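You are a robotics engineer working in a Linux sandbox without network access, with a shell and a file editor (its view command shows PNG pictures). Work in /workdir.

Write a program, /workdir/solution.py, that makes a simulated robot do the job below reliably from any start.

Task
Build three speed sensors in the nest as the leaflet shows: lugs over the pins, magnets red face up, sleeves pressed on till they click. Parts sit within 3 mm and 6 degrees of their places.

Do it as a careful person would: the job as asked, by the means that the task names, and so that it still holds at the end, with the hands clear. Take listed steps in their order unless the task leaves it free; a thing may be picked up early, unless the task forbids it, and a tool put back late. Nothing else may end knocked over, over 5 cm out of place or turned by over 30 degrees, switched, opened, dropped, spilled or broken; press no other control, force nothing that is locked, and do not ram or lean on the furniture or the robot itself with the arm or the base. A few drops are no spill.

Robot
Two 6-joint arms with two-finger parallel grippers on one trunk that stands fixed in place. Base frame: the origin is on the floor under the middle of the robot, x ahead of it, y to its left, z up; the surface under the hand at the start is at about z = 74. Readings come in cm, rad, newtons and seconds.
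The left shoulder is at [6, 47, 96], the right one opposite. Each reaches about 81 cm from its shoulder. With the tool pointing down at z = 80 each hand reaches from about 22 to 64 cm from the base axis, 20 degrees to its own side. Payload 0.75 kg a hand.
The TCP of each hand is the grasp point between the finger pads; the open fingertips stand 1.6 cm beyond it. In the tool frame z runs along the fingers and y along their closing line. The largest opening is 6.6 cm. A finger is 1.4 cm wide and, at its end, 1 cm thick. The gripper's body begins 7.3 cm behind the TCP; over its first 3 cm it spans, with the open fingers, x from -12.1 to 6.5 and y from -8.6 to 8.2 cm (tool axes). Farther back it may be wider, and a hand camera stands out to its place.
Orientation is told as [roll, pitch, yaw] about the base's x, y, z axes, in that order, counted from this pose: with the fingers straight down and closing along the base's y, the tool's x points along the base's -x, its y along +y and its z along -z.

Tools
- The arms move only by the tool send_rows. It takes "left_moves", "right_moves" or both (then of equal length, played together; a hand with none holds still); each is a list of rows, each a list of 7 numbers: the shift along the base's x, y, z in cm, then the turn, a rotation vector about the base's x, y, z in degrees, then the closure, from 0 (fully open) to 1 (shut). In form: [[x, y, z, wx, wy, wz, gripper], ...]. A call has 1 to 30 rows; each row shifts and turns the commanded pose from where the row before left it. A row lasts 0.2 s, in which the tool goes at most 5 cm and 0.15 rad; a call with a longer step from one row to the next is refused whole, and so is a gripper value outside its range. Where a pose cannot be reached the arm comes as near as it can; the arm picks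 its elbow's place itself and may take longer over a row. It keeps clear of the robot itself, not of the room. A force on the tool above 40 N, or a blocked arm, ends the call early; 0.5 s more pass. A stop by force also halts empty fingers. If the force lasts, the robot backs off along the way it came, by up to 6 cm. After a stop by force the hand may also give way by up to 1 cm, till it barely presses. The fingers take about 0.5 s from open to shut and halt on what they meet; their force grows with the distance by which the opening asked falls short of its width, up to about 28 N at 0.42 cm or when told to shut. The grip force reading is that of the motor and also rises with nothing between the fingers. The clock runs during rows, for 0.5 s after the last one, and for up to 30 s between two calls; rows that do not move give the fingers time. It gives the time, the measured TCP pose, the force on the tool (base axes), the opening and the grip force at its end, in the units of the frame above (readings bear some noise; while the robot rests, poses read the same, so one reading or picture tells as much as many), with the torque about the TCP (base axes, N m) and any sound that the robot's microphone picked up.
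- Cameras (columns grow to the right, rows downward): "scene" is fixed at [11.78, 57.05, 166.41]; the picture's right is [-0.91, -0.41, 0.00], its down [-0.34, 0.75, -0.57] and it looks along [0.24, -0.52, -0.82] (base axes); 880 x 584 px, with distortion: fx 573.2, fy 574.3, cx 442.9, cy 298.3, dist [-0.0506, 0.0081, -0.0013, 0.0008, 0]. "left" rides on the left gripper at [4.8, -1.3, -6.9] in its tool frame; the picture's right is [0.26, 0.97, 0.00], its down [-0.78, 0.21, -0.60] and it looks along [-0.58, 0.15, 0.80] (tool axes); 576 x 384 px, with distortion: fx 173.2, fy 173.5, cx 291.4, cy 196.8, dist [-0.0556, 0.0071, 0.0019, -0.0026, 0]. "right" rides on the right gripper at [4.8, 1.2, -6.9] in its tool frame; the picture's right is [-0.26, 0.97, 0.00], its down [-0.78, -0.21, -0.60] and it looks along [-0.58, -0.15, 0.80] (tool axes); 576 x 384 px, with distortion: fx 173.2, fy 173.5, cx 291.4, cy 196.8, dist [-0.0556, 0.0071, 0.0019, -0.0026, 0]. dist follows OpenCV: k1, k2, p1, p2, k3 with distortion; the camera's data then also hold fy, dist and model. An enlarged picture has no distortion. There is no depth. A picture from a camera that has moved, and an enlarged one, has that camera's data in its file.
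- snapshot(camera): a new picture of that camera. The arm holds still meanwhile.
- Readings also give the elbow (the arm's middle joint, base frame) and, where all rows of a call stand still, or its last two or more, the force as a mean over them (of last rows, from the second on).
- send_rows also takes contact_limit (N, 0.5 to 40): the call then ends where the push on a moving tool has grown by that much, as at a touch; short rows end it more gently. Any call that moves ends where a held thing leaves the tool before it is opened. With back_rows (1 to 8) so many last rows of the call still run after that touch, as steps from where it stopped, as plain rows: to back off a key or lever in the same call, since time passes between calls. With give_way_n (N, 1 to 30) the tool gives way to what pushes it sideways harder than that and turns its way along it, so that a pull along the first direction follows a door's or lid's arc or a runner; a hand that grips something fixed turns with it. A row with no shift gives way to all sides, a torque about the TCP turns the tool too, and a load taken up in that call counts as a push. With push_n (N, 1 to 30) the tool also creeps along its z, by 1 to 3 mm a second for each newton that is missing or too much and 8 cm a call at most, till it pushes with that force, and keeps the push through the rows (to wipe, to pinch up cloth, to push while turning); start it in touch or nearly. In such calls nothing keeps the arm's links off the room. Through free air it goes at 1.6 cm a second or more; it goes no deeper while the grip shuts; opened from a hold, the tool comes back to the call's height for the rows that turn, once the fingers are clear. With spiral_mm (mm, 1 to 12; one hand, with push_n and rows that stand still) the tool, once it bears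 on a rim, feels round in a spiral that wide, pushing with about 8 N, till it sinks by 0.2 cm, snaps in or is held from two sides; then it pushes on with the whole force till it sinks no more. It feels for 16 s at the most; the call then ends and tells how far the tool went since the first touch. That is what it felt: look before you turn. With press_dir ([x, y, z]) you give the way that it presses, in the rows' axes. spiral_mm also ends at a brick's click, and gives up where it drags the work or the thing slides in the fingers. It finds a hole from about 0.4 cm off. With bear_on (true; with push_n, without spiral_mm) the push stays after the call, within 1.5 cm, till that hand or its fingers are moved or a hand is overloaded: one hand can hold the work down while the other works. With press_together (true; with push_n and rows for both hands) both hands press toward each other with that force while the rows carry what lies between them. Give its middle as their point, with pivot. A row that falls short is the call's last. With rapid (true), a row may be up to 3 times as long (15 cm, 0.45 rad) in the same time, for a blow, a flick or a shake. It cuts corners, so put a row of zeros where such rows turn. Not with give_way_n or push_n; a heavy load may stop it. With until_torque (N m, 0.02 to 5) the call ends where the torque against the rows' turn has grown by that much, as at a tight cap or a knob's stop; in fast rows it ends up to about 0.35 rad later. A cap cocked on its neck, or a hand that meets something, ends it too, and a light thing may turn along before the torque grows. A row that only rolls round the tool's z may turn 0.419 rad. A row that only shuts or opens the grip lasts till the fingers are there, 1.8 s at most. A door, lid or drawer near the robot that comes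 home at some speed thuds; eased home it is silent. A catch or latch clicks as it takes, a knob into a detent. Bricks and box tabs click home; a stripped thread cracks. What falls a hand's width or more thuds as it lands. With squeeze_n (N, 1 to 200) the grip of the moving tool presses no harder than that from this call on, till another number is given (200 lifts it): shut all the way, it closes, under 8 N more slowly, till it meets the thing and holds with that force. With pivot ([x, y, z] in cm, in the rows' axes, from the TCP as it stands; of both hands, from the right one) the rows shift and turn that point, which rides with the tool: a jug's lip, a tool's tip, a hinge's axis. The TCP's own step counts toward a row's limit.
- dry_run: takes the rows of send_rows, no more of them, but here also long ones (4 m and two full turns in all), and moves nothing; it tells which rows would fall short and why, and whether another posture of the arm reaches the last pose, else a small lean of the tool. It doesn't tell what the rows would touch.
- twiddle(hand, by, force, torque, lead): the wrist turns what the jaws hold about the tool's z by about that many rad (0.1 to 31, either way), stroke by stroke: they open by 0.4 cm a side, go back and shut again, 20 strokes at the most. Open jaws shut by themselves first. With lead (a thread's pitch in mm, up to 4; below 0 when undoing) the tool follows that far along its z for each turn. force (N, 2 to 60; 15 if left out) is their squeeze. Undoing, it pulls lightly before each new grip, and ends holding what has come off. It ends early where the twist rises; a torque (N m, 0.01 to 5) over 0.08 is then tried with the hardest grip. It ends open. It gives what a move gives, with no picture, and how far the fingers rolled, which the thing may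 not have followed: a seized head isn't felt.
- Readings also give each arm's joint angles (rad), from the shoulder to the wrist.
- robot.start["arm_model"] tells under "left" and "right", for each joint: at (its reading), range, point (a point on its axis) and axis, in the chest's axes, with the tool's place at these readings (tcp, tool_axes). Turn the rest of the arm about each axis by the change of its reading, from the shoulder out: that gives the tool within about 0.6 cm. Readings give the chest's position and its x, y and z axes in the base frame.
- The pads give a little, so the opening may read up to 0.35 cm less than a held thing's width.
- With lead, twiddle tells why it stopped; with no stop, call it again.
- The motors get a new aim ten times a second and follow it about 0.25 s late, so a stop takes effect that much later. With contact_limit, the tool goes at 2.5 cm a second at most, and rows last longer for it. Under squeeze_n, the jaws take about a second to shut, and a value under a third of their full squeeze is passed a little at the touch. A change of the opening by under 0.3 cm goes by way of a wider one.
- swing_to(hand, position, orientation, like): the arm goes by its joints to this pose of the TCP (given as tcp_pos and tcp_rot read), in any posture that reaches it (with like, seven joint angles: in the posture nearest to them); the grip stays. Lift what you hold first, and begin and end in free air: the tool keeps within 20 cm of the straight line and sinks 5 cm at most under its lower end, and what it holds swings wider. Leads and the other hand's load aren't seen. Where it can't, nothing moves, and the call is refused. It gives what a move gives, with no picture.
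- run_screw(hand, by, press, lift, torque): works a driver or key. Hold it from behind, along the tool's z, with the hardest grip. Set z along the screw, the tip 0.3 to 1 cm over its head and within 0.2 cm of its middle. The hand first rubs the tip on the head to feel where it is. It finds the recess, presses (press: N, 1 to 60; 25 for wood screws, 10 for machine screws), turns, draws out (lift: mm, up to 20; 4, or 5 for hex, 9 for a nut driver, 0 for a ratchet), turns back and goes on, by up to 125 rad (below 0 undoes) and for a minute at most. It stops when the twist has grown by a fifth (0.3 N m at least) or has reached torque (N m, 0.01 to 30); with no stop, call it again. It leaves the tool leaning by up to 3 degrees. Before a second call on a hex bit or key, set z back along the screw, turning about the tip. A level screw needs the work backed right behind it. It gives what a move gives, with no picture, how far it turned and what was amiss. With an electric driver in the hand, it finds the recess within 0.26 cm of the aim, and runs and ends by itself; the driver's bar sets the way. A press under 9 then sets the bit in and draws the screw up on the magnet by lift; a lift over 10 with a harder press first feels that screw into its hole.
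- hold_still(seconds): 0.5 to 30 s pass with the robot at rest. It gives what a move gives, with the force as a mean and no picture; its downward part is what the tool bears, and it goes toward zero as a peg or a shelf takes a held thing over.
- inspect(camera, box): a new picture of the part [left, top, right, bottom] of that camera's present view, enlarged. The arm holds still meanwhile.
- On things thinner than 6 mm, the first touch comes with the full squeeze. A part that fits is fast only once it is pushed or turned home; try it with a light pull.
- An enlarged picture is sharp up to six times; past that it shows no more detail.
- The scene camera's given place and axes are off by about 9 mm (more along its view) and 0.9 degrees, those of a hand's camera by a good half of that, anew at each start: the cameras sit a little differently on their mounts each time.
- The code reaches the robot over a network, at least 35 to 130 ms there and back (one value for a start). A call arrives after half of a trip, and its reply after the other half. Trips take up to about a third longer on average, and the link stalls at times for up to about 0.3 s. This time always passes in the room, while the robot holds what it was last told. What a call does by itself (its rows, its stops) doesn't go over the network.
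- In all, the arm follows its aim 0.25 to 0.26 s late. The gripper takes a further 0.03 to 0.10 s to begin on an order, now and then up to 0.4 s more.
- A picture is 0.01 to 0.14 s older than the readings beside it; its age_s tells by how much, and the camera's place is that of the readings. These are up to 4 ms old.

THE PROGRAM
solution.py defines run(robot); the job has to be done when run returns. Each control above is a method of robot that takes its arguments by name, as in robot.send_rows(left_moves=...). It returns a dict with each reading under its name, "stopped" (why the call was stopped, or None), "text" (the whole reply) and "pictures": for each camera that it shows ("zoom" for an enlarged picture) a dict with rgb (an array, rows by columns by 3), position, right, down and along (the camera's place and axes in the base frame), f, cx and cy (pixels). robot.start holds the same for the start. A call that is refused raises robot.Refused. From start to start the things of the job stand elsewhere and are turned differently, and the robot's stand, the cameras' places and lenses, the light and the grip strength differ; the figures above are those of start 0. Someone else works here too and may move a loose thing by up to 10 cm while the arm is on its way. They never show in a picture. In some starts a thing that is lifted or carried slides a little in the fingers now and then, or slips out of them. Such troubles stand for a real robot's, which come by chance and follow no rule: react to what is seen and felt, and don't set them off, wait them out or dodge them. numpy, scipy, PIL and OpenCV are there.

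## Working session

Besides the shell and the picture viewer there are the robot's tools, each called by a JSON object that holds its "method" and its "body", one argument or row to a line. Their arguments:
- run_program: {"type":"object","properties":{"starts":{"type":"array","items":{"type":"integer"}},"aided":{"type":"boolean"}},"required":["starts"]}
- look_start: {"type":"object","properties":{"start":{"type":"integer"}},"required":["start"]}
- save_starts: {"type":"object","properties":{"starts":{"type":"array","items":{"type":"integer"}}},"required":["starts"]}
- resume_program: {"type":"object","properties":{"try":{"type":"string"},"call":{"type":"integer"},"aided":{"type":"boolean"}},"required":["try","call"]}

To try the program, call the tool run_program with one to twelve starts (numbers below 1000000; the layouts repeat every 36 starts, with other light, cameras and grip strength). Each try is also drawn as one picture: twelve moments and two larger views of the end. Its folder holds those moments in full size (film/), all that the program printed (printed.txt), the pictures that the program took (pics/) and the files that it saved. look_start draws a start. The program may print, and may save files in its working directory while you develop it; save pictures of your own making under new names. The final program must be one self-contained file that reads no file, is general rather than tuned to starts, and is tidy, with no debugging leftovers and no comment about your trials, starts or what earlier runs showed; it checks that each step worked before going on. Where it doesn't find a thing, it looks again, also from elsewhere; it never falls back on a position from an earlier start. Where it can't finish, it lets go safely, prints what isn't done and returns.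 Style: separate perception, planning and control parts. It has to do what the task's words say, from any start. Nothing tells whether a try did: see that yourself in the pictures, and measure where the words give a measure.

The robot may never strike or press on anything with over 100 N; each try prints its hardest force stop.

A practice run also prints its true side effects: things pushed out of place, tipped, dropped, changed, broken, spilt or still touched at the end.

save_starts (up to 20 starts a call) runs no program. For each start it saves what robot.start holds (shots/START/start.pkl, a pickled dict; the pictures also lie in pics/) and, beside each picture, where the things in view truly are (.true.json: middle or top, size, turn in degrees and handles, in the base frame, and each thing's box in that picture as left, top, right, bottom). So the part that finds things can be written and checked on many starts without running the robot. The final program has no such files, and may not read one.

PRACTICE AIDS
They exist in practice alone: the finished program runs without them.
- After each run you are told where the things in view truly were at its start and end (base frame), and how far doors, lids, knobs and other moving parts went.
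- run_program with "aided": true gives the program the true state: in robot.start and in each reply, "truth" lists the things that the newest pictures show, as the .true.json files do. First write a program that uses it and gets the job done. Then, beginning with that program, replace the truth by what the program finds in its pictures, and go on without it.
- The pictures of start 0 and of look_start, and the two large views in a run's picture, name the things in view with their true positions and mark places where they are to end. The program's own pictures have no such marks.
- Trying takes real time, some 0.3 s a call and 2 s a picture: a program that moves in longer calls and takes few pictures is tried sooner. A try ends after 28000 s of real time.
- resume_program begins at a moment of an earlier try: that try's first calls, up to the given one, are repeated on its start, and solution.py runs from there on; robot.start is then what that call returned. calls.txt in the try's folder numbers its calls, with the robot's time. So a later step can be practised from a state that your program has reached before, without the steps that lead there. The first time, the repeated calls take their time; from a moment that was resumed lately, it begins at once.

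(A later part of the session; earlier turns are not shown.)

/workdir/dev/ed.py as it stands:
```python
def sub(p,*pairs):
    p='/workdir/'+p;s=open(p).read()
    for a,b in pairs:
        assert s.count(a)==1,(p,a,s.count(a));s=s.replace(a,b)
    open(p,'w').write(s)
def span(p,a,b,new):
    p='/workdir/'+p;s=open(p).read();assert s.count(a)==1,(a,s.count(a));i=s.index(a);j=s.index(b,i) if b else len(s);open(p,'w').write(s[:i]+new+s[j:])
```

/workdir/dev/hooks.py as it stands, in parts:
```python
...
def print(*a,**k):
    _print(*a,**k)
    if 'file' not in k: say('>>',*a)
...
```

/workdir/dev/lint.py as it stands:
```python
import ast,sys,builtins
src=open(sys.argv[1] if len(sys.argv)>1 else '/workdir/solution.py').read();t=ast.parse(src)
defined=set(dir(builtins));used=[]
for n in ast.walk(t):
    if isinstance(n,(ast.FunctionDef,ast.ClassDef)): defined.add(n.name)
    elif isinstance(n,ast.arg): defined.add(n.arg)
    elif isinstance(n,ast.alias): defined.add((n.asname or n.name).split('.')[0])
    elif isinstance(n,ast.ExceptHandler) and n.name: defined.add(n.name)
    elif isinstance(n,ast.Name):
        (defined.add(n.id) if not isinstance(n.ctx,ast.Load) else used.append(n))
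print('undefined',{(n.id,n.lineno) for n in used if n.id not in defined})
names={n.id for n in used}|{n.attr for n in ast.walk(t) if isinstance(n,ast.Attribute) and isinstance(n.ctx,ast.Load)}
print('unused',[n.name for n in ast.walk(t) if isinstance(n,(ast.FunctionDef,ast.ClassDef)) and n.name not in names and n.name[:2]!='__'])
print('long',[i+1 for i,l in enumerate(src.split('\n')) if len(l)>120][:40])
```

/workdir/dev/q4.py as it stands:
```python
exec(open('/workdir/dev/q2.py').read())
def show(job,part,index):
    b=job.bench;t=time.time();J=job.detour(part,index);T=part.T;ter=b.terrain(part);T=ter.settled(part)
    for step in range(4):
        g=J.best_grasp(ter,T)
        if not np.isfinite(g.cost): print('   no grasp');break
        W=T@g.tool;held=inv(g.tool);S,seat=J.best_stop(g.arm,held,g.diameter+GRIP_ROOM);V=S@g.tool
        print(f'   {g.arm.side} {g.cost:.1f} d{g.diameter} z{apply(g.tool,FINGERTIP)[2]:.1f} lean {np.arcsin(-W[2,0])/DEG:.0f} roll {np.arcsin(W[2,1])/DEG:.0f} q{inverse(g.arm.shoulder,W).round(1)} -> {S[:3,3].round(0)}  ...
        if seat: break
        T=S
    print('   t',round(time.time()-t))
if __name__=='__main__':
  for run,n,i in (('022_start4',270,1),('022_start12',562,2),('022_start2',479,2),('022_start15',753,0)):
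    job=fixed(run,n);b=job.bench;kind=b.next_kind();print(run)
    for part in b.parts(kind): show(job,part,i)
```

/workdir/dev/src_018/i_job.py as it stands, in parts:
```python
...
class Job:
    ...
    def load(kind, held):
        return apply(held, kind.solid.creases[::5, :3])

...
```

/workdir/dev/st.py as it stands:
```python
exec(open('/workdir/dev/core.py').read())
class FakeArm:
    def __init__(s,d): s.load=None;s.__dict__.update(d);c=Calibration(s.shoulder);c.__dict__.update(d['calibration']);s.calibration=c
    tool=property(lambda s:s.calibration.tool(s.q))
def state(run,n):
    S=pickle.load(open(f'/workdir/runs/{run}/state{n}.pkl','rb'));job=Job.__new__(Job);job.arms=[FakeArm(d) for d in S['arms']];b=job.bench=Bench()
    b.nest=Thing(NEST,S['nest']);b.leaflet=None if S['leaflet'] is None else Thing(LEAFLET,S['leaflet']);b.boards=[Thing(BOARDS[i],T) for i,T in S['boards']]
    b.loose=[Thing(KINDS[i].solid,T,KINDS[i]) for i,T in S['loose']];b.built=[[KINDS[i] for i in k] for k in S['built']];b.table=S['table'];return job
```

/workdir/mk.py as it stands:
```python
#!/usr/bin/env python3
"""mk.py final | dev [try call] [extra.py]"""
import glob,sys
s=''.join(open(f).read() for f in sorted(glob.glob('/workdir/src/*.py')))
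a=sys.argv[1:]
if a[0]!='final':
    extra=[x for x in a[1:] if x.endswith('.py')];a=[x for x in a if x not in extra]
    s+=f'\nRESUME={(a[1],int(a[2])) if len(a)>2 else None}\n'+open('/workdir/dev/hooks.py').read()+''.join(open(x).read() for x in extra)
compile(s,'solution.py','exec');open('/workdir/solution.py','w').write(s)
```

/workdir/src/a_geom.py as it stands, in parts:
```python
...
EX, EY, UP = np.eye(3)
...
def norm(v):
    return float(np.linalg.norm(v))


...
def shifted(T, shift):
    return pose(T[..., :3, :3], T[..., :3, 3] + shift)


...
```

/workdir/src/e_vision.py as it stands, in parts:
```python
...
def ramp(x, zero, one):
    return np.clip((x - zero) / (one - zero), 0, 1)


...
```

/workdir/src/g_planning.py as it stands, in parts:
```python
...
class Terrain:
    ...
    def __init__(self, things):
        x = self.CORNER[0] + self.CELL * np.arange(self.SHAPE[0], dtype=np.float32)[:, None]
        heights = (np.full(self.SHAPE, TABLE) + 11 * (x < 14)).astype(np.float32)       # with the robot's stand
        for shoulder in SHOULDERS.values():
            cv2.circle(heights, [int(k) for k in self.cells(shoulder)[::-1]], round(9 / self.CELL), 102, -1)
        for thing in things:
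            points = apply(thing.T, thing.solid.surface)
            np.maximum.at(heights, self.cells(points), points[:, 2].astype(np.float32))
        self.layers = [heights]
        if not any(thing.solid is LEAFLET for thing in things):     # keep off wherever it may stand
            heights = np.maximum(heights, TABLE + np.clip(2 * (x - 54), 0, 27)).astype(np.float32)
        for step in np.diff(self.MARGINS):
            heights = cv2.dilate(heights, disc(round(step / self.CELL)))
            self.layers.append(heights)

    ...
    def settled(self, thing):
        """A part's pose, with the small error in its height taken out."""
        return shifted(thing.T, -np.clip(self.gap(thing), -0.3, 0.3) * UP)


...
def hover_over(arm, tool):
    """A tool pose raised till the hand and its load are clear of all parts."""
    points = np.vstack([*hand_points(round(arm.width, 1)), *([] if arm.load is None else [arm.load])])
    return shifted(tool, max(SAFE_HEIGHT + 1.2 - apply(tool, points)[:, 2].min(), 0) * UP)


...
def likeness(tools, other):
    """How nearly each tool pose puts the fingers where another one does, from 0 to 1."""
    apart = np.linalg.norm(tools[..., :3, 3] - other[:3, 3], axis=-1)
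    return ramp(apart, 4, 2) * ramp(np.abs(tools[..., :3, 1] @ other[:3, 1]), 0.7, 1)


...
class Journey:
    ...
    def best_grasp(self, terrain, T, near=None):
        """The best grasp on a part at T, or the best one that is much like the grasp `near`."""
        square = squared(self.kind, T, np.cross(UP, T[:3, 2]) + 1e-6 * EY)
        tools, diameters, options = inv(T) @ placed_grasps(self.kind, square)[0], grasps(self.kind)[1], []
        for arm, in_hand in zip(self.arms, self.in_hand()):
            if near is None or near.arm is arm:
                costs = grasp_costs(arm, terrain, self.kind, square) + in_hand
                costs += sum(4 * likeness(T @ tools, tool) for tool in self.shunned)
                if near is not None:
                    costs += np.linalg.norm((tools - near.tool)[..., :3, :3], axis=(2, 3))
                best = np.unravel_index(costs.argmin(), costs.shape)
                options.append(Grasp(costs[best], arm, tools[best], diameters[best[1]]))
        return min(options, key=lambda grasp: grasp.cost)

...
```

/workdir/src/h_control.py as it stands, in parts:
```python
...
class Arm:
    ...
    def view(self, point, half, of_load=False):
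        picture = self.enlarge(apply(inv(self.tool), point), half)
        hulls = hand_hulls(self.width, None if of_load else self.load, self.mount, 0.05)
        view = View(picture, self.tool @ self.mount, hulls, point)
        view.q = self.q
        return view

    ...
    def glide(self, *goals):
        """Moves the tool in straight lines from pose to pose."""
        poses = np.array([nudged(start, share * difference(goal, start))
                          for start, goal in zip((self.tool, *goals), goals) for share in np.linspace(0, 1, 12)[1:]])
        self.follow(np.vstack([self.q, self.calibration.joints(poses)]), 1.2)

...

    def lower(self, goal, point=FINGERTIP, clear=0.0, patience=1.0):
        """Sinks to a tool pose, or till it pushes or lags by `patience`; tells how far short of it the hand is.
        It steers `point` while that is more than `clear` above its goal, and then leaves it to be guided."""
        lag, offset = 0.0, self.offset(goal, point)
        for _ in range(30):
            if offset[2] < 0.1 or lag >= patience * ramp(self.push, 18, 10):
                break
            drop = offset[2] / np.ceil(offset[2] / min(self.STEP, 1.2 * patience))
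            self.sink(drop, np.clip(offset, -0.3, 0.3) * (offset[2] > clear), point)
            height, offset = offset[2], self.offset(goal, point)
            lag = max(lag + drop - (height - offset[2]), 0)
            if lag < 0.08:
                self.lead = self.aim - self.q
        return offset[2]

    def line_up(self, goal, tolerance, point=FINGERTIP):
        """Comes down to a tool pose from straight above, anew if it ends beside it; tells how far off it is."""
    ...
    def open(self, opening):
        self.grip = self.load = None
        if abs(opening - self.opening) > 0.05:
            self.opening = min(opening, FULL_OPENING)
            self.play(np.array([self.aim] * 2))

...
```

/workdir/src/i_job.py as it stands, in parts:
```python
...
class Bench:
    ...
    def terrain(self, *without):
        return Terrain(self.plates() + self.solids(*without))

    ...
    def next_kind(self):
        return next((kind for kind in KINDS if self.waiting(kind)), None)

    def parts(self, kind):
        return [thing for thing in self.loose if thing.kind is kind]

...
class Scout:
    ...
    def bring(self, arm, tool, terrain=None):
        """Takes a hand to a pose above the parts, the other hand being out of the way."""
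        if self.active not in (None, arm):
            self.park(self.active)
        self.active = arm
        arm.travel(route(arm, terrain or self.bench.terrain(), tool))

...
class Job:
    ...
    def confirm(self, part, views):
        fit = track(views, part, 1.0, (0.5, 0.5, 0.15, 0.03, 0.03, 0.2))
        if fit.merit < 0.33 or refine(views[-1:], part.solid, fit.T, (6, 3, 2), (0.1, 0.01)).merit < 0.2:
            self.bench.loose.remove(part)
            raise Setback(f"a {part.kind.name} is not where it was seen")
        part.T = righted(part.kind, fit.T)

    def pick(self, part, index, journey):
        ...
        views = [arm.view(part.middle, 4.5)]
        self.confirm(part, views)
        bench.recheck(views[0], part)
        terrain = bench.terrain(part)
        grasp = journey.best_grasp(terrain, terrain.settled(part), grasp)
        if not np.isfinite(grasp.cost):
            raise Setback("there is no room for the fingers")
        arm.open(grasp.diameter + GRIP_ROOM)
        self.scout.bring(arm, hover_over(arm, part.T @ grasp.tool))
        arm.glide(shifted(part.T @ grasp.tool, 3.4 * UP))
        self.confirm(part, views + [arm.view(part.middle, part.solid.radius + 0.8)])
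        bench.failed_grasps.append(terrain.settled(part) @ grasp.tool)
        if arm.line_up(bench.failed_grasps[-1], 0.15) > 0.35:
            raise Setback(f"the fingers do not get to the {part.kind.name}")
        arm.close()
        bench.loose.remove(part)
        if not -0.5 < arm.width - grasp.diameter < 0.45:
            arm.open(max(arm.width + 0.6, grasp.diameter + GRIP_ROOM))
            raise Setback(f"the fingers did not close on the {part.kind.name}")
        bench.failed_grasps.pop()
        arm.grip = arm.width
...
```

```bash
cd /workdir && export OMP_NUM_THREADS=1 && python3 - <<'E'
exec(open('dev/ed.py').read())
sub('src/g_planning.py',('heights = (np.full(self.SHAPE, TABLE) + 11 * (x < 14)).astype(np.float32)       # with the robot\'s stand','heights = (np.full(self.SHAPE, TABLE) + 10 * (x < 17.5)).astype(np.float32)     # with the robot\'s stand'),
('''    """How nearly each tool pose puts the fingers where another one does, from 0 to 1."""
    apart = np.linalg.norm(tools[..., :3, 3] - other[:3, 3], axis=-1)
    return ramp(apart, 4, 2) * ramp(np.abs(tools[..., :3, 1] @ other[:3, 1]), 0.7, 1)''',
'''    """How nearly each tool pose puts the fingers and the hand where another one does, from 0 to 1."""
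    apart = np.linalg.norm(tools[..., :3, 3] - other[:3, 3], axis=-1)
    fingers, hand = np.abs(tools[..., :3, 1] @ other[:3, 1]), tools[..., :3, 2] @ other[:3, 2]
    return ramp(apart, 4, 2) * ramp(fingers, 0.7, 1) * (0.6 + 0.4 * ramp(hand, 0.95, 1))'''),
('costs += sum(4 * likeness','costs += sum(6 * likeness'))
sub('src/i_job.py',('''        self.scout.bring(arm, hover_over(arm, part.T @ grasp.tool))
        arm.glide(shifted(part.T @ grasp.tool, 3.4 * UP))
        self.confirm(part, views + [arm.view(part.middle, part.solid.radius + 0.8)])
        bench.failed_grasps.append(terrain.settled(part) @ grasp.tool)
        if arm.line_up(bench.failed_grasps[-1], 0.15) > 0.35:''','''        bench.failed_grasps.append(part.T @ grasp.tool)     # till it has proved good
        self.scout.bring(arm, hover_over(arm, part.T @ grasp.tool))
        arm.glide(shifted(part.T @ grasp.tool, 3.4 * UP))
        self.confirm(part, views + [arm.view(part.middle, part.solid.radius + 0.8)])
        if arm.line_up(terrain.settled(part) @ grasp.tool, 0.15) > 0.35:'''))
E
cat > dev/u2.py <<'E'
exec(open('/workdir/dev/q4.py').read().split("if __name__")[0])
for run,n,i in (('028_start47',919,2),('028_start55',713,0)):
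    job=state(run,n);b=job.bench;kind=b.next_kind();print(run,n)
    for part in b.parts(kind): print(part.middle,part.T[:3,2]);show(job,part,i)
E
python3 dev/u2.py; ./lg 028_start47 0 919 "recheck\|STATE" 170 | grep -B8 -A3 ">>" | head -40
```

```text
028_start47 919
[ 27.43  -22.401  75.148] [-0.999 -0.047  0.   ]
   right 9.7 d2.46 z1.7 lean -0 roll -0 q[0.8 0.4 2.2 0.  0.6 0.8] -> [30. -4. 75.] tilt 90 lean 0 roll 0 q[ 1.   0.7  1.5  0.   0.9 -0.5] False
   right 3.5 d2.46 z1.8 lean 45 roll 0 q[ 0.8  0.6  2.1  1.9  0.5 -2.5] -> [42.  9. 78.] tilt 0 lean -45 roll 0 q[ 1.1  0.9  1.2 -0.9  0.6 -1.9] True
   t 3
028_start55 713
[ 28.354 -33.001  75.184] [-1.     0.009  0.   ]
   right 9.7 d2.46 z1.7 lean -0 roll 0 q[0.6 0.3 2.4 0.  0.5 0.6] -> [ 30. -10.  75.] tilt 90 lean -0 roll 0 q[ 1.   0.6  1.8  0.   0.8 -0.6] False
   right 3.4 d2.46 z1.8 lean 45 roll -0 q[ 0.7  0.5  2.2  1.9  0.6 -2.6] -> [ 42. -15.  78.] tilt 0 lean -45 roll -0 q[0.5 1.  1.1 0.6 1.6 0.8] True
   t 3
[ 36.028 -21.591  75.134] [-0.003  1.     0.006]
   right 9.4 d2.46 z1.7 lean 0 roll -0 q[ 0.7  0.5  1.9  0.   0.7 -0.9] -> [ 30. -14.  75.] tilt 90 lean -0 roll 0 q[ 1.   0.6  1.8 -0.   0.8 -0.6] False
   right 3.3 d2.46 z1.8 lean 45 roll 0 q[ 1.1  1.1  1.  -0.3  1.8  2.7] -> [ 42. -15.  78.] tilt 0 lean -45 roll -0 q[0.5 1.  1.1 0.6 1.6 0.8] True
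   t 3
340 lowered: left 0.14 rt [0.5 0.6] turn [-0. -0.1 0.] Fz 8.9 [-0.6 0.2] z76.11 z75.89 z75.52 z75.17 z74.94
346 #42 fit_station head e0.87 c0.99 n220 moved [0.06 0.01 -0.04] [-0.08 -0.1 0.1]
346 gauge 1 -0.04
346 MOVE head [31.04 8.13 75.01] tilt 106.9 yaw 173 to 0 stops 289
346 grasp left cost 13.8 d 0.6 lean -32 az -102 q [-1.17 1.08 0.92 0.28 1.63 0.57]
348 #43 confirm head e0.43 c0.72 n243 moved [0.34 0.53 0.16] [-0.92 -1.97 -0.72]
348 grasp left cost 13.1 d 0.6 lean -31 az -102 q [-1.17 1.03 1.01 0.3 1.56 0.55]
352 #46 confirm head e0.42 c0.66 n505 moved [-0.01 -0.02 -0.04] [-2.01 0.5 0.45]
352 >> Setback: a head is not where it was seen
362 #47 identify head e0.88 c0.57 n456 [31.32 8.41 75.3] tilt 90.0 yaw 167
362 MOVE head [31.32 8.41 75.3] tilt 90.0 yaw 167 to 0 stops 289
362 grasp right cost 5.8 d 1.88 lean 52 az 77 q [1.06 0.82 1.66 2.26 0.34 -2.42]
--
859 gauge 0 -0.04
859 MOVE sleeve [50.14 -3.11 75.76] tilt 0.0 yaw -0 to 1 stops 1
859 grasp right cost 1.1 d 2.46 lean 15 az 60 q [0.76 1.02 0.86 0.09 1.01 -0.32]
861 #147 confirm sleeve e0.81 c1.00 n187 moved [-0.04 0.06 -0.02] [0.05 0.05 -0.]
861 grasp right cost 1.1 d 2.46 lean 15 az 60 q [0.76 1.02 0.86 0.09 1.01 -0.32]
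865 #149 confirm sleeve e0.72 c1.00 n379 moved [0.01 0.02 0.02] [0.44 -0.25 0.]
870 lined: left -0.19 rt [-1.8 0.6] turn [-0.2 0.7 -0.1] Fz 2.0 [0.3 0.] [0.1 -0.3] [-0.9 -0.] [-0.2 -0.3]
877 lined: left 0.79 rt [0.6 -0.2] turn [0.6 -0.4 -0.] Fz 1.7 [1.4 1.6] [-0.5 -0.2] [0.2 -0.2] [2.3 -0.4] [1.2 -0.2] [0.5 -0.3]
877 >> Setback: the fingers do not get to the sleeve
878 MOVE sleeve [50.11 -3.03 75.76] tilt 0.0 yaw 0 to 1 stops 1
878 grasp right cost 2.0 d 2.46 lean -15 az -165 q [0.83 1.03 0.85 -0.16 1.05 -2.5]
881 #150 confirm sleeve e0.81 c1.00 n197 moved [-0.03 -0.08 -0.05] [0.06 -0.18 -0.]
```

```bash
cd /workdir && export OMP_NUM_THREADS=1 && python3 - <<'E'
exec(open('dev/ed.py').read())
sub('src/h_control.py',('def lower(self, goal, point=FINGERTIP, clear=0.0, patience=1.0):','def lower(self, goal, point=FINGERTIP, clear=0.0, patience=1.5):'))
E
grep -c "slipped\|left the tool\|thud" runs/02[2-8]*/log.txt | grep -v ":0"; python3 - <<'E'
import pickle,glob,numpy as np
from scipy.spatial.transform import Rotation as R
for d in sorted(glob.glob('/workdir/runs/02[4-8]*')):
    try: F=pickle.load(open(d+'/log.pkl','rb'))[1]
    except: continue
    H=[f for f in F if f['tag']=='held'];o=[]
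    for a,b in zip(H,H[1:]):
        if b['call']-a['call']<=4 and a['solid']==b['solid'] and b['count']>60:
            m=np.linalg.norm(b['T'][:3,3]-b['T0'][:3,3]);t=np.degrees(np.arccos(np.clip(b['T'][:3,2]@b['T0'][:3,2],-1,1)))
            if m>0.1 or t>2.5: o.append(f"{b['call']} {b['solid']} {m:.2f} {t:.0f}")
    if o: print(d[14:],o)
E
```

```text
026_start15 ['608 magnet 1.69 8', '609 magnet 0.54 9']
026_start7 ['336 head 1.16 4']
027_start10 ['396 ring 0.09 3']
027_start39 ['524 magnet 0.13 1', '607 coil 0.14 1']
027_start51 ['428 head 0.15 2']
028_start37 ['193 head 0.31 2', '693 sleeve 0.24 0']
028_start47 ['417 ring 0.22 0']
028_start49 ['875 sleeve 0.34 6']
```

```bash
cd /workdir && ./mk.py dev && python3 dev/lint.py | head -2
```

```text
undefined set()
unused []
```

{"method": "run_program", "body": {
  "starts": [83,91,75,40,45,48]
}}

```text
start 83: the program ran to its end; ended at 2306 s after 1264 calls; force stops 0; side effects: none; picture: runs/030_start83/film.png
truly, at the start (base frame, cm): sensor head middle [51.0, 6.1, 75.2], turned 46.0 degrees; seal ring middle [55.9, -8.0, 74.4], turned 71.0 degrees; ring magnet middle [28.9, 13.7, 74.4], turned 37.0 degrees; copper coil middle [35.7, -14.6, 74.8], turned 62.0 degrees; sensor head middle [38.5, 39.9, 78.0], turned 1.0 degrees; seal ring middle [26.1, -33.2, 74.4], turned 165.0 degrees; ring magnet middle [45.5, 41.0, 75.2], turned -115.0 degrees; copper coil middle [28.8, -4.5, 74.8], turned -164.0 degrees; sensor head middle [29.4, -9.7, 74.9], turned -137.0 degrees; seal ring middle [55.0, -2.0, 74.4], turned 40.0 degrees; ring magnet middle [54.2, 16.9, 74.4], turned -46.0 degrees; copper coil middle [35.9, -23.4, 75.6], turned -17.0 degrees; sensor sleeve middle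 [54.2, -34.6, 75.8], turned -21.0 degrees; sensor sleeve middle [49.2, -2.8, 75.8], turned -99.0 degrees; sensor sleeve middle [26.8, -22.2, 75.2], turned -87.0 degrees; coil kit board middle [39.3, -27.4, 74.6], turned -89.0 degrees
truly, at the end (base frame, cm): sensor head middle [40.5, 2.0, 78.1], turned -91.0 degrees; seal ring middle [41.3, 1.9, 77.7], turned 89.0 degrees; ring magnet middle [41.4, 2.0, 79.1], turned 52.0 degrees; copper coil middle [41.4, -5.6, 80.3], turned 65.0 degrees; sensor head middle [40.5, 9.5, 78.2], turned -90.0 degrees; seal ring middle [41.3, -5.6, 77.7], turned 135.0 degrees; ring magnet middle [41.3, 9.5, 79.1], turned -147.0 degrees; copper coil middle [41.3, 9.4, 80.3], turned -165.0 degrees; sensor head middle [40.5, -5.5, 78.2], turned -90.0 degrees; seal ring middle [41.2, 9.4, 77.7], turned 59.0 degrees; ring magnet middle [41.4, -5.5, 79.1], turned -81.0 degrees; copper coil middle [41.3, 2.0, 80.3], turned 58.0 degrees; sensor sleeve middle [41.3, -5.5, 79.9], turned 4.0 degrees; sensor sleeve middle [41.3, 2.0, 79.9], turned -102.0 degrees; sensor sleeve middle [41.3, 9.5, 79.9], turned 161.0 degrees; coil kit board middle [39.3, -27.4, 74.6], turned -89.0 degrees
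Setback: a head is not where it was seen
Setback: a head is not where it was seen
Setback: the head does not go in
Setback: a head is not where it was seen
Setback: a coil is not where it was seen
Sensor 1 is built.
Sensor 2 is built.
Sensor 3 is built.

start 91: the program ran to its end; ended at 1379 s after 859 calls; force stops 0; side effects: none; picture: runs/030_start91/film.png
truly, at the start (base frame, cm): sensor head middle [58.6, 11.1, 77.2], turned 9.0 degrees; seal ring middle [58.2, -15.8, 74.4], turned -97.0 degrees; ring magnet middle [27.1, 29.1, 74.4], turned -29.0 degrees; copper coil middle [28.2, 0.6, 74.8], turned -142.0 degrees; sensor head middle [36.6, 19.5, 78.0], turned -131.0 degrees; seal ring middle [29.7, -4.4, 74.4], turned -108.0 degrees; ring magnet middle [52.3, 24.1, 74.4], turned 67.0 degrees; sensor head middle [27.0, -12.1, 77.2], turned 0.0 degrees; seal ring middle [26.5, -38.5, 74.4], turned -14.0 degrees; ring magnet middle [36.9, 4.4, 74.8], turned -19.0 degrees; copper coil middle [54.8, -35.6, 74.8], turned -17.0 degrees; sensor sleeve middle [27.4, -33.2, 75.2], turned 89.0 degrees; sensor sleeve middle [35.3, -22.2, 75.2], turned -1.0 degrees; sensor sleeve middle [33.9, -50.3, 75.8], turned -88.0 degrees; head kit board middle [37.7, 19.2, 75.2], turned -89.0 degrees; coil kit board middle [39.8, -35.1, 74.6], turned -93.0 degrees
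truly, at the end (base frame, cm): sensor head middle [40.5, -0.5, 78.2], turned -90.0 degrees; seal ring middle [41.3, -0.5, 77.7], turned -81.0 degrees; ring magnet middle [41.3, -8.1, 79.1], turned 95.0 degrees; copper coil middle [41.3, -15.5, 80.3], turned -157.0 degrees; sensor head middle [40.4, -8.0, 78.2], turned -90.0 degrees; seal ring middle [41.2, -8.1, 77.7], turned -121.0 degrees; ring magnet middle [41.4, -0.5, 79.1], turned 40.0 degrees; sensor head middle [40.5, -15.5, 78.2], turned -90.0 degrees; seal ring middle [41.3, -15.5, 77.7], turned 32.0 degrees; ring magnet middle [41.3, -15.5, 79.1], turned -7.0 degrees; sensor sleeve middle [41.3, -0.5, 79.9], turned -29.0 degrees; sensor sleeve middle [41.3, -15.5, 79.9], turned 24.0 degrees; sensor sleeve middle [41.3, -8.0, 79.9], turned -41.0 degrees; coil kit board middle [39.8, -35.1, 74.6], turned -93.0 degrees; head kit board middle [37.7, 19.2, 75.2], turned -89.0 degrees
Sensor 1 is built.
Sensor 2 is built.
Sensor 3 is built.

start 75: the program ran to its end; ended at 1864 s after 1212 calls; force stops 0; side effects: none; picture: runs/030_start75/film.png
truly, at the start (base frame, cm): sensor head middle [34.0, 25.7, 77.2], turned -4.0 degrees; seal ring middle [56.2, -9.0, 74.4], turned 133.0 degrees; ring magnet middle [57.0, 40.6, 74.4], turned 16.0 degrees; copper coil middle [56.2, 8.2, 74.8], turned -74.0 degrees; sensor head middle [61.3, 7.0, 77.2], turned -24.0 degrees; seal ring middle [34.3, -10.5, 74.4], turned -65.0 degrees; ring magnet middle [53.1, 38.4, 74.4], turned -13.0 degrees; copper coil middle [58.0, -34.7, 74.8], turned -123.0 degrees; sensor head middle [34.2, 11.3, 77.2], turned 171.0 degrees; seal ring middle [43.8, -15.7, 75.0], turned -39.0 degrees;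 ring magnet middle [40.3, 36.9, 74.4], turned 173.0 degrees; copper coil middle [64.4, -36.7, 74.8], turned -113.0 degrees; sensor sleeve middle [55.0, -27.9, 75.8], turned 166.0 degrees; sensor sleeve middle [30.0, -23.0, 75.2], turned -87.0 degrees; sensor sleeve middle [45.0, -44.7, 75.8], turned -25.0 degrees; coil kit board middle [42.1, -29.6, 74.6], turned -87.0 degrees
truly, at the end (base frame, cm): sensor head middle [45.4, 4.5, 78.2], turned -90.0 degrees; seal ring middle [46.3, -3.0, 77.7], turned 130.0 degrees; copper coil middle [46.3, 4.5, 80.3], turned -71.0 degrees; sensor head middle [45.5, -3.0, 78.1], turned -90.0 degrees; seal ring middle [46.2, 4.4, 77.7], turned -50.0 degrees; ring magnet middle [46.3, 4.4, 79.1], turned -50.0 degrees; copper coil middle [46.3, -10.5, 80.3], turned -93.0 degrees; sensor head middle [45.5, -10.5, 78.1], turned -90.0 degrees; seal ring middle [46.3, -10.5, 77.7], turned 154.0 degrees; ring magnet middle [46.3, -10.5, 79.1], turned -81.0 degrees; sensor sleeve middle [46.3, -3.0, 79.9], turned -164.0 degrees; sensor sleeve middle [46.3, 4.5, 79.9], turned -90.0 degrees; sensor sleeve middle [46.3, -10.5, 79.9], turned 20.0 degrees; coil kit board middle [42.1, -29.6, 74.6], turned -87.0 degrees; head kit board middle [44.5, 24.5, 75.2], turned -90.0 degrees
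Setback: the sleeve does not go in
Setback: the sleeve does not go in
Setback: a sleeve is not where it was seen
Setback: the sleeve does not go in
Setback: the sleeve does not go in
Sensor 1 is built.
Sensor 2 is built.
Sensor 3 is built.

start 40: the program ran to its end; ended at 1489 s after 909 calls; force stops 0; side effects: none; picture: runs/030_start40/film.png
truly, at the start (base frame, cm): sensor head middle [48.5, 34.0, 77.2], turned 166.0 degrees; seal ring middle [36.1, -27.7, 75.2], turned 50.0 degrees; ring magnet middle [40.4, 6.7, 74.4], turned -53.0 degrees; copper coil middle [54.2, -18.8, 74.8], turned 103.0 degrees; sensor head middle [34.8, 2.7, 74.9], turned -164.0 degrees; seal ring middle [45.1, -27.1, 75.2], turned -16.0 degrees; ring magnet middle [32.1, -10.0, 74.4], turned -11.0 degrees; copper coil middle [59.1, -22.6, 74.8], turned -79.0 degrees; sensor head middle [30.8, 12.0, 77.2], turned 177.0 degrees; seal ring middle [57.2, -35.8, 74.4], turned -66.0 degrees; ring magnet middle [33.8, 28.8, 74.4], turned 153.0 degrees; copper coil middle [40.3, -51.6, 74.8], turned 98.0 degrees; sensor sleeve middle [34.1, -20.3, 75.8], turned 106.0 degrees; sensor sleeve middle [61.2, -41.8, 75.8], turned -25.0 degrees; sensor sleeve middle [47.4, -48.7, 75.8], turned -31.0 degrees; coil kit board middle [44.5, -35.5, 74.6], turned -90.0 degrees
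truly, at the end (base frame, cm): sensor head middle [45.4, -0.5, 78.2], turned -90.0 degrees; seal ring middle [46.3, -15.6, 77.7], turned 68.0 degrees; ring magnet middle [46.3, -0.6, 79.1], turned -23.0 degrees; sensor head middle [45.4, -8.0, 78.1], turned -90.0 degrees; seal ring middle [46.2, -8.0, 77.7], turned 0.0 degrees; ring magnet middle [46.4, -15.6, 79.1], turned -23.0 degrees; sensor head middle [45.5, -15.5, 78.2], turned -90.0 degrees; seal ring middle [46.2, -0.5, 77.7], turned -8.0 degrees; ring magnet middle [46.3, -8.1, 79.1], turned 32.0 degrees; sensor sleeve middle [46.3, -8.0, 79.9], turned 105.0 degrees; sensor sleeve middle [46.3, -0.5, 79.9], turned 21.0 degrees; sensor sleeve middle [46.3, -15.5, 79.9], turned 14.0 degrees; coil kit board middle [44.5, -35.5, 74.6], turned -90.0 degrees; head kit board middle [44.5, 19.5, 75.2], turned -90.0 degrees
Setback: a head is not where it was seen
Sensor 1 is built.
Sensor 2 is built.
Sensor 3 is built.

start 45: the program ran to its end; ended at 2606 s after 1284 calls; force stops 0; side effects: none; picture: runs/030_start45/film.png
truly, at the start (base frame, cm): sensor head middle [51.8, 12.9, 77.2], turned 87.0 degrees; seal ring middle [38.6, -48.5, 74.4], turned 148.0 degrees; ring magnet middle [46.9, 41.2, 74.4], turned 12.0 degrees; copper coil middle [36.7, -31.4, 75.6], turned -177.0 degrees; sensor head middle [36.2, 40.1, 77.2], turned 82.0 degrees; seal ring middle [31.5, -20.9, 74.4], turned -92.0 degrees; ring magnet middle [32.9, 11.0, 74.4], turned 23.0 degrees; copper coil middle [44.4, -47.0, 74.8], turned 165.0 degrees; sensor head middle [46.1, 14.4, 74.9], turned -119.0 degrees; seal ring middle [34.0, -14.3, 74.4], turned 7.0 degrees; ring magnet middle [50.7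, 20.5, 75.2], turned 45.0 degrees; copper coil middle [56.8, -32.2, 74.8], turned -129.0 degrees; sensor sleeve middle [59.2, -2.6, 75.8], turned -15.0 degrees; sensor sleeve middle [68.0, -21.8, 75.8], turned -65.0 degrees; sensor sleeve middle [55.2, -16.6, 75.8], turned 80.0 degrees; head kit board middle [51.9, 26.2, 75.2], turned -91.0 degrees
truly, at the end (base frame, cm): sensor head middle [45.5, 4.5, 78.2], turned -90.0 degrees; seal ring middle [46.2, -10.6, 77.7], turned -169.0 degrees; ring magnet middle [46.3, -2.9, 79.1], turned 69.0 degrees; copper coil middle [46.2, -10.6, 80.3], turned -160.0 degrees; sensor head middle [45.5, -2.9, 78.1], turned -90.0 degrees; seal ring middle [46.3, 4.5, 77.7], turned 28.0 degrees; ring magnet middle [46.3, -10.6, 79.1], turned 9.0 degrees; copper coil middle [46.3, 4.5, 80.3], turned -29.0 degrees; sensor head middle [45.4, -10.5, 78.2], turned -90.0 degrees; seal ring middle [46.3, -2.9, 77.7], turned -38.0 degrees; ring magnet middle [46.3, 4.5, 79.1], turned 7.0 degrees; copper coil middle [46.3, -2.9, 80.3], turned -103.0 degrees; sensor sleeve middle [46.3, 4.5, 79.9], turned 15.0 degrees; sensor sleeve middle [46.3, -2.9, 79.9], turned -30.0 degrees; sensor sleeve middle [46.3, -10.5, 79.9], turned 93.0 degrees; coil kit board middle [44.5, -30.5, 74.6], turned -90.0 degrees
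Setback: the part has slipped out of the fingers
Setback: a magnet is not where it was seen
Sensor 1 is built.
Sensor 2 is built.
Sensor 3 is built.

start 48: the program ran to its end; ended at 1825 s after 1112 calls; force stops 0; side effects: none; picture: runs/030_start48/film.png
truly, at the start (base frame, cm): sensor head middle [41.6, 39.7, 77.2], turned 176.0 degrees; seal ring middle [32.5, -33.4, 74.4], turned -123.0 degrees; ring magnet middle [34.4, 5.7, 74.4], turned 119.0 degrees; copper coil middle [46.7, -36.7, 75.6], turned 119.0 degrees; sensor head middle [57.4, 2.5, 77.2], turned 56.0 degrees; seal ring middle [36.8, -45.8, 74.4], turned 74.0 degrees; ring magnet middle [33.6, -5.7, 74.4], turned 114.0 degrees; copper coil middle [53.6, -45.1, 74.8], turned -132.0 degrees; sensor head middle [34.1, 31.4, 77.2], turned -163.0 degrees; seal ring middle [55.4, -11.1, 74.4], turned -18.0 degrees; copper coil middle [31.9, -23.9, 74.8], turned -65.0 degrees; sensor sleeve middle [66.2, -33.0, 75.8], turned 126.0 degrees; sensor sleeve middle [35.4, -15.3, 75.8], turned -147.0 degrees; sensor sleeve middle [57.4, -22.2, 75.8], turned 90.0 degrees; coil kit board middle [44.5, -30.5, 74.6], turned -90.0 degrees; head kit board middle [44.5, 24.5, 75.2], turned -90.0 degrees
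truly, at the end (base frame, cm): sensor head middle [45.5, 4.5, 78.1], turned -90.0 degrees; seal ring middle [46.3, -10.5, 77.7], turned -108.0 degrees; ring magnet middle [46.4, -2.9, 79.1], turned 108.0 degrees; copper coil middle [46.3, 4.5, 80.3], turned -112.0 degrees; sensor head middle [45.5, -10.5, 78.1], turned -90.0 degrees; seal ring middle [46.4, 4.5, 77.7], turned -16.0 degrees; ring magnet middle [46.3, -10.4, 79.1], turned 102.0 degrees; copper coil middle [46.4, -3.0, 80.3], turned -85.0 degrees; sensor head middle [45.5, -3.0, 78.1], turned -90.0 degrees; seal ring middle [46.3, -3.0, 77.7], turned -61.0 degrees; copper coil middle [46.3, -10.4, 80.3], turned -65.0 degrees; sensor sleeve middle [46.3, 4.5, 79.9], turned 178.0 degrees; sensor sleeve middle [46.3, -10.5, 79.9], turned -146.0 degrees; sensor sleeve middle [46.3, -3.0, 79.9], turned 106.0 degrees; coil kit board middle [44.5, -30.5, 74.6], turned -90.0 degrees; head kit board middle [44.5, 24.5, 75.2], turned -90.0 degrees
Setback: the part has slipped out of the fingers
Setback: a head is not where it was seen
Setback: the fingers did not close on the head
Setback: a head is not where it was seen
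Setback: the head does not go in
Sensor 1 is built.
Sensor 2 is built.
Sensor 3 is built.
```

```bash
cd /workdir; n=$(grep -n ">> Setback: the sleeve does not" runs/030_start75/log.txt | head -1 | sed 's/.*\[\([0-9]*\) .*/\1/'); echo $n; ./lg 030_start75 $((n-62)) $((n+45)) "recheck\|STATE" 190
```

```text
817
758 #126 confirm sleeve e0.84 c1.00 n381 moved [-0.02 0.02 0.03] [-0. 0.01 0.04]
764 lined: left 0.10 rt [-0.6 -1.2] turn [-0.2 0.1 -0.4] Fz 4.3 [1.8 0.1] [0.5 -0.1] [-0.4 0.1] [0.4 0.3] [0.3 1.5]
765 closed 2.29 22.4
767 #127 held sleeve e0.94 c1.00 n157 moved [0.04 -0.15 -0.02] [0. -0.04 -0.17]
767 stop ('[46.41 4.13 78.2] tilt 0.0 yaw 14', True)
770 #128 fit_station head e0.81 c1.00 n185 moved [-0.05 0.01 -0.03] [0.14 0.04 -0.47]
771 #129 held sleeve e0.97 c1.00 n157 moved [-0. -0. 0.01] [0.01 -0.15 0.]
778 lined: left -0.06 rt [-0.7 -0.3] turn [-0.3 -0. -0.1] Fz 4.3 [-0. -0.6] [-0.5 -1.1] [-0.6 0.8] [-0.9 0.5] [1. -0.] [0.4 0.1]
780 lowered: left 3.06 rt [2. 0.7] turn [0.4 -0.5 0.6] Fz 6.0 [-0.7 -0.3] [1.3 0.9]
781 #130 held sleeve e0.93 c1.00 n157 moved [-0. -0. 0.] [-0.11 0.07 -0.]
782 stop ('[46.41 4.13 78.2] tilt 0.0 yaw 14', True)
784 #131 fit_station head e0.78 c1.00 n185 moved [-0.06 0.05 -0.06] [0.12 -0.03 -0.04]
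785 #132 held sleeve e0.97 c1.00 n157 moved [0. 0. -0.] [0.09 -0.07 -0.]
791 lined: left 0.10 rt [0.5 -0.5] turn [-0.1 -0.2 -0.2] Fz 2.9 [-0.5 -0.3] [-0.1 0.1] [0.1 -0.1] [-1.4 -0.4] [0.1 1.8]
797 lowered: left 1.49 rt [-0. 0.1] turn [0.1 -0.7 0.4] Fz 5.4 [0.5 -0.5] [0.3 0.4] z80.69 z80.28 z79.82 z79.53
798 bear 3 [46.57 4.21 81.2] [-1.5, -1.8, 9.8]
800 #133 held sleeve e0.92 c1.00 n159 moved [0.01 0. 0.01] [0.63 -1.23 -0.02]
802 lowered: left 0.32 rt [-2. 1.2] turn [0.9 0.9 -0.5] Fz 3.9 z78.50 z78.31
803 !! None ['heard: snap']
803 bear 3 [46.41 4.12 79.98] [9.2, 14.9, 4.8]
805 #134 held sleeve e0.64 c1.00 n161 moved [-0.01 0.01 0.08] [1.59 0.2 -0.]
807 !! None ['heard: pop']
808 stop ('[46.41 4.13 78.2] tilt 0.0 yaw 14', True)
810 #135 fit_station head e0.85 c1.00 n188 moved [-0.06 0. -0.05] [0.12 -0.02 -0.54]
811 #136 held sleeve e0.49 c1.00 n170 moved [0.68 0.08 -0.22] [2.15 -21.3 -0.01]
811 stop ('[46.41 4.13 78.2] tilt 0.0 yaw 29', True)
813 #137 fit_station head e0.70 c0.77 n184 moved [-0.09 0.01 -0.03] [0.1 -0.01 -0.48]
814 #138 held sleeve e0.49 c1.00 n185 moved [-0.14 0.03 0.19] [0.92 4.47 -0.01]
814 stop ('[46.41 4.13 78.2] tilt 0.0 yaw 29', True)
816 #139 fit_station head e0.83 c0.39 n173 moved [-0.06 0. -0.05] [0.01 -0.13 -0.53]
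817 #140 held sleeve e0.86 c1.00 n172 moved [-0.27 -0.18 0.15] [-5.76 9.36 -0.04]
817 >> Setback: the sleeve does not go in
817 stop ('[35.54 12.89 75.23] tilt 90.0 yaw 120', False)
820 #141 held sleeve e0.84 c1.00 n171 moved [0.01 0. -0.] [0.02 -0.03 0.12]
826 lined: left -0.07 rt [-0.7 -0.1] turn [-0.4 0.3 -0.] Fz 3.9 [-0.1 0.5] [-0.8 -1.] [-0.9 0.1] [0.8 0.5] [0.3 1.5]
828 lowered: left 0.37 rt [0.6 0.5] turn [0.1 0.1 0.3] Fz 8.1 [-0.7 -0.1] z75.13
833 #142 fit_station head e0.80 c0.54 n153 moved [-0.06 0.02 -0.] [0.14 0.02 -0.47]
833 #143 top coil e0.75 c0.95 n185 moved [-0.01 0.03 -0.03] [-0.04 -0.1 -0.]
833 gauge 2 -0.03
833 MOVE sleeve [33.96 12.07 75.2] tilt 89.9 yaw 132 to 2 stops 1
833 grasp right cost 3.3 d 2.46 lean 45 az 30 q [1.29 1.01 1.14 -1. 0.61 1.5]
835 #144 confirm sleeve e0.35 c1.00 n189 moved [0.38 -1.07 0.15] [-1.19 1.91 1.86]
835 grasp right cost 3.2 d 2.46 lean 43 az 32 q [1.26 0.97 1.2 -0.95 0.57 1.42]
839 #146 confirm sleeve e0.49 c1.00 n379 moved [0.22 -0.14 -0.05] [0.47 -0.83 -2.93]
845 lined: left -0.12 rt [-0.1 1.4] turn [-0.3 0.2 -0.1] Fz 3.4 [1.1 -0.7] [-0.3 -0.1] [0.6 0.6] [-0. -0.3] [0.1 0.5]
846 closed 2.32 22.3
848 #147 held sleeve e0.80 c1.00 n167 moved [0.24 0.12 -0.04] [0.86 -1.56 -0.61]
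848 stop ('[46.41 4.13 78.2] tilt 0.0 yaw 14', True)
851 #148 fit_station head e0.82 c0.90 n198 moved [-0.05 0.02 -0.06] [0.09 0.02 -0.41]
852 #149 held sleeve e0.87 c1.00 n168 moved [-0. -0. 0.01] [-0.02 -0.06 0.]
858 lined: left 0.05 rt [0.3 0.6] turn [-0.3 0.1 0.1] Fz 3.4 [-1.2 -0.5] [-0.8 -0.4] [-0.7 -0.6] [0.9 1.9] [0.2 -1.8]
860 lowered: left 3.10 rt [2.6 0.7] turn [0.6 -0.4 0.4] Fz 7.1 [0.3 0.6] [0.1 0.1]
861 #150 held sleeve e0.84 c1.00 n166 moved [-0. -0.01 0.] [-0.15 0.06 -0.]
862 stop ('[46.41 4.13 78.2] tilt 0.0 yaw 14', True)
```

```bash
cd /workdir && ./lg 030_start75 863 1215 "recheck\|STATE\|stop \|confirm\|fit_station" 150 | grep -v "lined.*xx" | sed 's/turn \[[^]]*\]//' | awk '/held/ && /e0\.[89]/ {next} {print}' | cut -c1-130 | head -80
```

```text
871 lined: left 0.02 rt [-0.4 -0.7]  Fz 4.3 [-1. -0.6] [0.2 -0.8] [0.3 0.3] [-0.4 0.6] [0.8 1.6]
873 lowered: left 3.08 rt [1.3 -0.6]  Fz 6.4 [-0.4 -0.7] [0.6 -0.6]
884 lined: left -0.01 rt [-0.7 -0.5]  Fz 3.8 [-1.6 -0.9] [-0.3 -0.5] [0.8 1.5] [0.5 -0.9] [0.5 0.5]
886 lowered: left 3.12 rt [1.2 -0.5]  Fz 7.2 [-0.7 -0.5] [0.1 -0.8]
897 lined: left 0.09 rt [0.1 -0.6]  Fz 3.8 [-1.4 -0.7] [0.3 0.2] [-0.3 0.1] [-0.9 -0.] [0.5 1.5]
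899 lowered: left 3.09 rt [1.4 -0.6]  Fz 5.5 [0.1 -0.6] [0.8 -0.4]
910 lined: left -0.07 rt [-0.1 0.1]  Fz 4.0 [-0.3 -1.6] [-0.4 1.] [0.6 1.3] [-0.6 -0.6] [0.1 -0.6]
912 lowered: left 3.10 rt [1.5 0.3]  Fz 6.0 [-0.1 0.1] [0. -0.2]
914 >> Setback: the sleeve does not go in
924 lined: left -0.05 rt [-0.3 -0.4]  Fz 4.3 [-0.7 -0.3] [0.1 -0.5] [-0.5 -1.2] [-0.7 -0.8] [-0.1 -0.6]
926 lowered: left 0.38 rt [0.1 -0.]  Fz 10.2 [-0.3 -0.4] z74.82
931 #165 top coil e0.73 c0.94 n185 moved [0.02 0.02 -0.02] [0.15 -0.13 -0.]
931 gauge 2 -0.02
931 MOVE sleeve [34.01 -11.99 75.21] tilt 90.0 yaw 61 to 2 stops 1
931 grasp left cost 3.3 d 2.46 lean 45 az -30 q [-1.29 1.01 1.14 1. 0.62 -1.51]
934 >> Setback: a sleeve is not where it was seen
943 #167 identify sleeve e0.74 c1.00 n369 [37.72 -7. 75.27] tilt 90.1 yaw -33
943 MOVE sleeve [37.72 -7. 75.27] tilt 90.1 yaw -33 to 2 stops 1
943 grasp right cost 3.4 d 2.46 lean 45 az -37 q [1.19 0.98 1.2 -0.78 1.32 2.18]
945 grasp right cost 3.4 d 2.46 lean 45 az -37 q [1.19 0.98 1.2 -0.78 1.31 2.19]
955 lined: left -0.09 rt [-0.7 0.1]  Fz 4.5 [0. -0.] [-0.3 -0.5] [-0.8 -0.5] [-0.7 0.2] [0.5 -0.4]
956 closed 2.38 22.8
969 lined: left -0.08 rt [0.8 1.3]  Fz 4.1 [0.4 1.] [-1.1 0.6] [0.8 1.7] [0.3 -0.3] [0.2 -0.3]
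975 lined: left -0.20 rt [-0.7 -0.2]  Fz 3.9 [0. -2.] [-0. 0.3] [-0.3 -0.] [0. 0.2] [0. -0.]
977 lowered: left 3.08 rt [2. -0.1]  Fz 7.5 [-0.7 -0.2] [1.3 0.2]
988 lined: left -0.13 rt [-0.6 0.3]  Fz 4.2 [-0.2 -0.7] [-0.8 -0.2] [-0.4 1.3] [0. -0.] [0.1 -0.4]
990 lowered: left 3.12 rt [2.5 0.9]  Fz 6.7 [-0.6 0.3] [0.6 0.5]
1001 lined: left 0.00 rt [-0.5 1.6]  Fz 3.8 [-0.3 -2.] [-1.4 -0.9] [-0. 0.5] [-0.3 0.5] [-0.5 0.5]
1007 lined: left 0.05 rt [0.6 0.1]  Fz 4.1 [-0.8 -1.] [-0.9 -0.7] [0.1 0.9] [-0.6 0.] [0.7 -0.]
1009 lowered: left 3.09 rt [1.8 0.8]  Fz 9.4 [0.6 0.1] [1.2 0.9]
1020 lined: left 0.04 rt [-1. 0.4]  Fz 4.1 [-0.9 -1.6] [-0.1 -0.6] [0.3 0.2] [-0.4 0.6] [-0.3 -0.]
1022 lowered: left 3.08 rt [1.1 -0.2]  Fz 5.9 [-1. 0.4] [0.7 -0.1]
1023 bear 3 [47. 3.89 82.83] [-3.1, -9.2, 9.3]
1036 lined: left -0.08 rt [0.4 -0.3]  Fz 4.9 [-0.6 -0.3] [-0.2 0.2] [-1.1 -0.4] [0.1 1.4] [0.7 -0.5]
1038 lowered: left 3.11 rt [1.2 -0.3]  Fz 6.8 [0.4 -0.3] [0.8 -0.2]
1040 >> Setback: the sleeve does not go in
1049 lined: left 0.07 rt [1. 0.1]  Fz 3.5 [-1.5 -0.2] [-1.7 0.1] [0.1 -1.1] [-0.5 0.] [0.4 0.3]
1052 lowered: left 0.48 rt [0.4 0.1]  Fz 10.0 [1. 0.1] z74.78 z74.78
1057 #190 top coil e0.77 c1.00 n188 moved [0.02 0.03 -0.02] [-0.01 -0.05 -0.]
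1057 gauge 2 -0.02
1057 MOVE sleeve [56.04 -11.98 75.31] tilt 90.6 yaw 91 to 2 stops 1
1057 grasp right cost 3.4 d 2.46 lean 46 az 89 q [0.38 1.01 1.15 0.99 0.91 -1.79]
1059 grasp right cost 3.7 d 2.46 lean 39 az 88 q [0.42 0.97 1.17 0.83 0.87 -1.64]
1069 lined: left -0.01 rt [-0.4 0.1]  Fz 4.5 [1. -0.4] [-0.4 -0.3] [-0.5 -0.] [0.4 -0.7] [0.8 -0.4]
1070 closed 2.34 22.6
1082 lined: left -0.06 rt [0.2 0.9]  Fz 3.4 [-0.2 -0.4] [-0.3 -0.3] [-1.1 -0.6] [0.4 0.6] [0.5 0.5]
1084 lowered: left 3.06 rt [1.5 -0.6]  Fz 5.6 [0.2 0.9] [-0.3 -0.2]
1095 lined: left -0.03 rt [-0.2 1.2]  Fz 3.5 [-0. -1.9] [-0.4 0.7] [-0.8 0.6] [-0. -0.2] [-0.4 -0.4]
1101 lined: left -0.14 rt [0. 0.6]  Fz 3.8 [-0.4 -1.6] [-0.1 -0.8] [-0.9 0.2] [-1. -0.5] [0.1 -0.5]
1107 lowered: left 1.53 rt [-0.4 0.4]  Fz 8.0 [0. 0.6] z80.78 z80.34 z80.20 z79.82 z79.50
1108 bear 3 [46.5 4.32 81.29] [2.4, 3.5, 6.7]
1109 !! None ['heard: snap']
1110 #199 held sleeve e0.63 c1.00 n156 moved [-0.03 -0.03 0.13] [1.47 -2.86 -0.06]
1112 lowered: left 0.25 rt [-3.9 2.4]  Fz 3.3 z78.20 z78.21
1114 !! None ['heard: pop']
1126 lined: left 0.01 rt [-0.7 -0.7]  Fz 4.1 [-0.5 -0.7] [-0.7 -0.9] [0.6 0.5] [-0.1 -0.3]
1127 lowered: left 3.39 rt [0.8 -0.6]  Fz 5.2 [-0.7 -0.7]
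1128 bear 3 [46.5 4.18 82.93] [8.8, 16.1, 7.3]
1141 lined: left -0.13 rt [-0.1 0.1]  Fz 4.1 [-0.2 -0.5] [-0.3 -0.6] [-0.9 -0.1] [0.6 0.4] [0.8 0.4]
1143 lowered: left 3.07 rt [2.4 0.2]  Fz 7.7 [-0.1 0.1] [0.6 0.4]
1145 >> Setback: the sleeve does not go in
1154 lined: left 0.02 rt [-0.1 0.1]  Fz 4.4 [-1. -1.5] [-1.7 0.8] [-1.5 0.2] [0.8 -0.6] [0.5 0.]
1157 lowered: left 0.37 rt [0.2 0.5]  Fz 10.2 [-0.1 0.1] z75.00 z74.99
1162 #211 top coil e0.75 c0.95 n187 moved [0.01 -0.02 -0.03] [0.05 -0.04 0.]
1162 gauge 2 -0.03
1162 MOVE sleeve [33.95 6.03 75.2] tilt 90.5 yaw -17 to 2 stops 1
1162 grasp right cost 3.4 d 2.46 lean 45 az 1 q [1.33 1.04 1.09 -0.94 1.03 1.84]
1164 grasp right cost 3.4 d 2.46 lean 45 az 1 q [1.33 1.03 1.09 -0.93 1.02 1.83]
1173 lined: left -0.34 rt [-0.9 1.]  Fz 0.5 [-0.8 0.2] [-1.4 0.5] [1. -0.5] [0.9 0.2]
1174 closed 2.31 22.5
1186 lined: left -0.02 rt [-0.2 0.9]  Fz 3.7 [-0.4 0.9] [0.2 0.7] [-0.1 0.1] [-0.3 -0.5] [-0.6 0.2]
1197 lowered: left 0.22 rt [1.1 0.4]  Fz 5.3 [-0.2 0.9] [0.3 0.] z80.84 z80.48 z80.18 z79.78 z79.35 z78.84 z78.67 z78.45 z78.26
1198 !! None ['heard: snap']
1198 bear 4 [46.81 4.37 80.03] [-1.0, -6.3, 8.1]
1205 #218 top sleeve e0.91 c1.00 n186 moved [0.02 0.04 -0.03] [0.02 0.07 0.]
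1205 gauge 2 -0.03
1207 #220 top sleeve e0.89 c1.00 n188 moved [0.03 0.03 -0.02] [0.03 0.04 -0.]
1207 gauge 0 -0.02
1209 #222 top sleeve e0.89 c1.00 n186 moved [0.02 0.03 -0.02] [0.04 0.07 -0.]
1209 gauge 1 -0.02
```

```bash
cd /workdir && export OMP_NUM_THREADS=1 && cat dev/pv.py | head -20; python3 dev/pv.py 030_start75 767 770 771 781 861 874 887 1198 1205
```

```text
"""pv.py run call... : pictures taken at these calls, with the believed plates drawn in"""
exec(open('/workdir/dev/st.py').read())
import os
def pics(run):
    V,F,S=pickle.load(open(f'/workdir/runs/{run}/log.pkl','rb'));P=sorted(glob.glob(f'/workdir/runs/{run}/pics/*zoom.png'),key=lambda f:int(os.path.basename(f).split('_')[0]))
    return V,F,S,P
def view_of(run,d):
    f=[p for p in glob.glob(f'/workdir/runs/{run}/pics/*zoom.png')];f.sort(key=lambda f:int(os.path.basename(f).split('_')[0]))
    rgb=np.array(Image.open(f[d['n']-1]).convert('RGB'))*d['gains']
    return View(dict(rgb=rgb,f=d['f'],cx=d['c'][0],cy=d['c'][1]),d['T'],d['fingers'],d['target'])
if __name__=='__main__':
    run=sys.argv[1];V,F,S,P=pics(run);ims=[]
    for c in map(int,sys.argv[2:]):
        d=min(V,key=lambda d:abs(d['call']-c));v=view_of(run,d);im=None
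        ns=[n for n in sorted(int(f[5:-4]) for f in os.listdir(f'/workdir/runs/{run}') if f.startswith('state'))];b=state(run,max([n for n in ns if n<=c] or ns[:1])).bench
        for t in b.plates(): im=draw(v,t.solid,t.T,im=im,col=(0,255,255))
        for f in F:
            if d['n']==f['views'][-1] and f['solid'] in [k.name for k in KINDS]: im=draw(v,[k for k in KINDS if k.name==f['solid']][0].solid,f['T'],im=im)
        cv2.putText(im,f"{d['call']} {d['by']}",(3,14),0,.45,(255,0,255),1);ims.append(im)
    sheet(ims,min(len(ims),2 if len(ims)<5 else 3))
```

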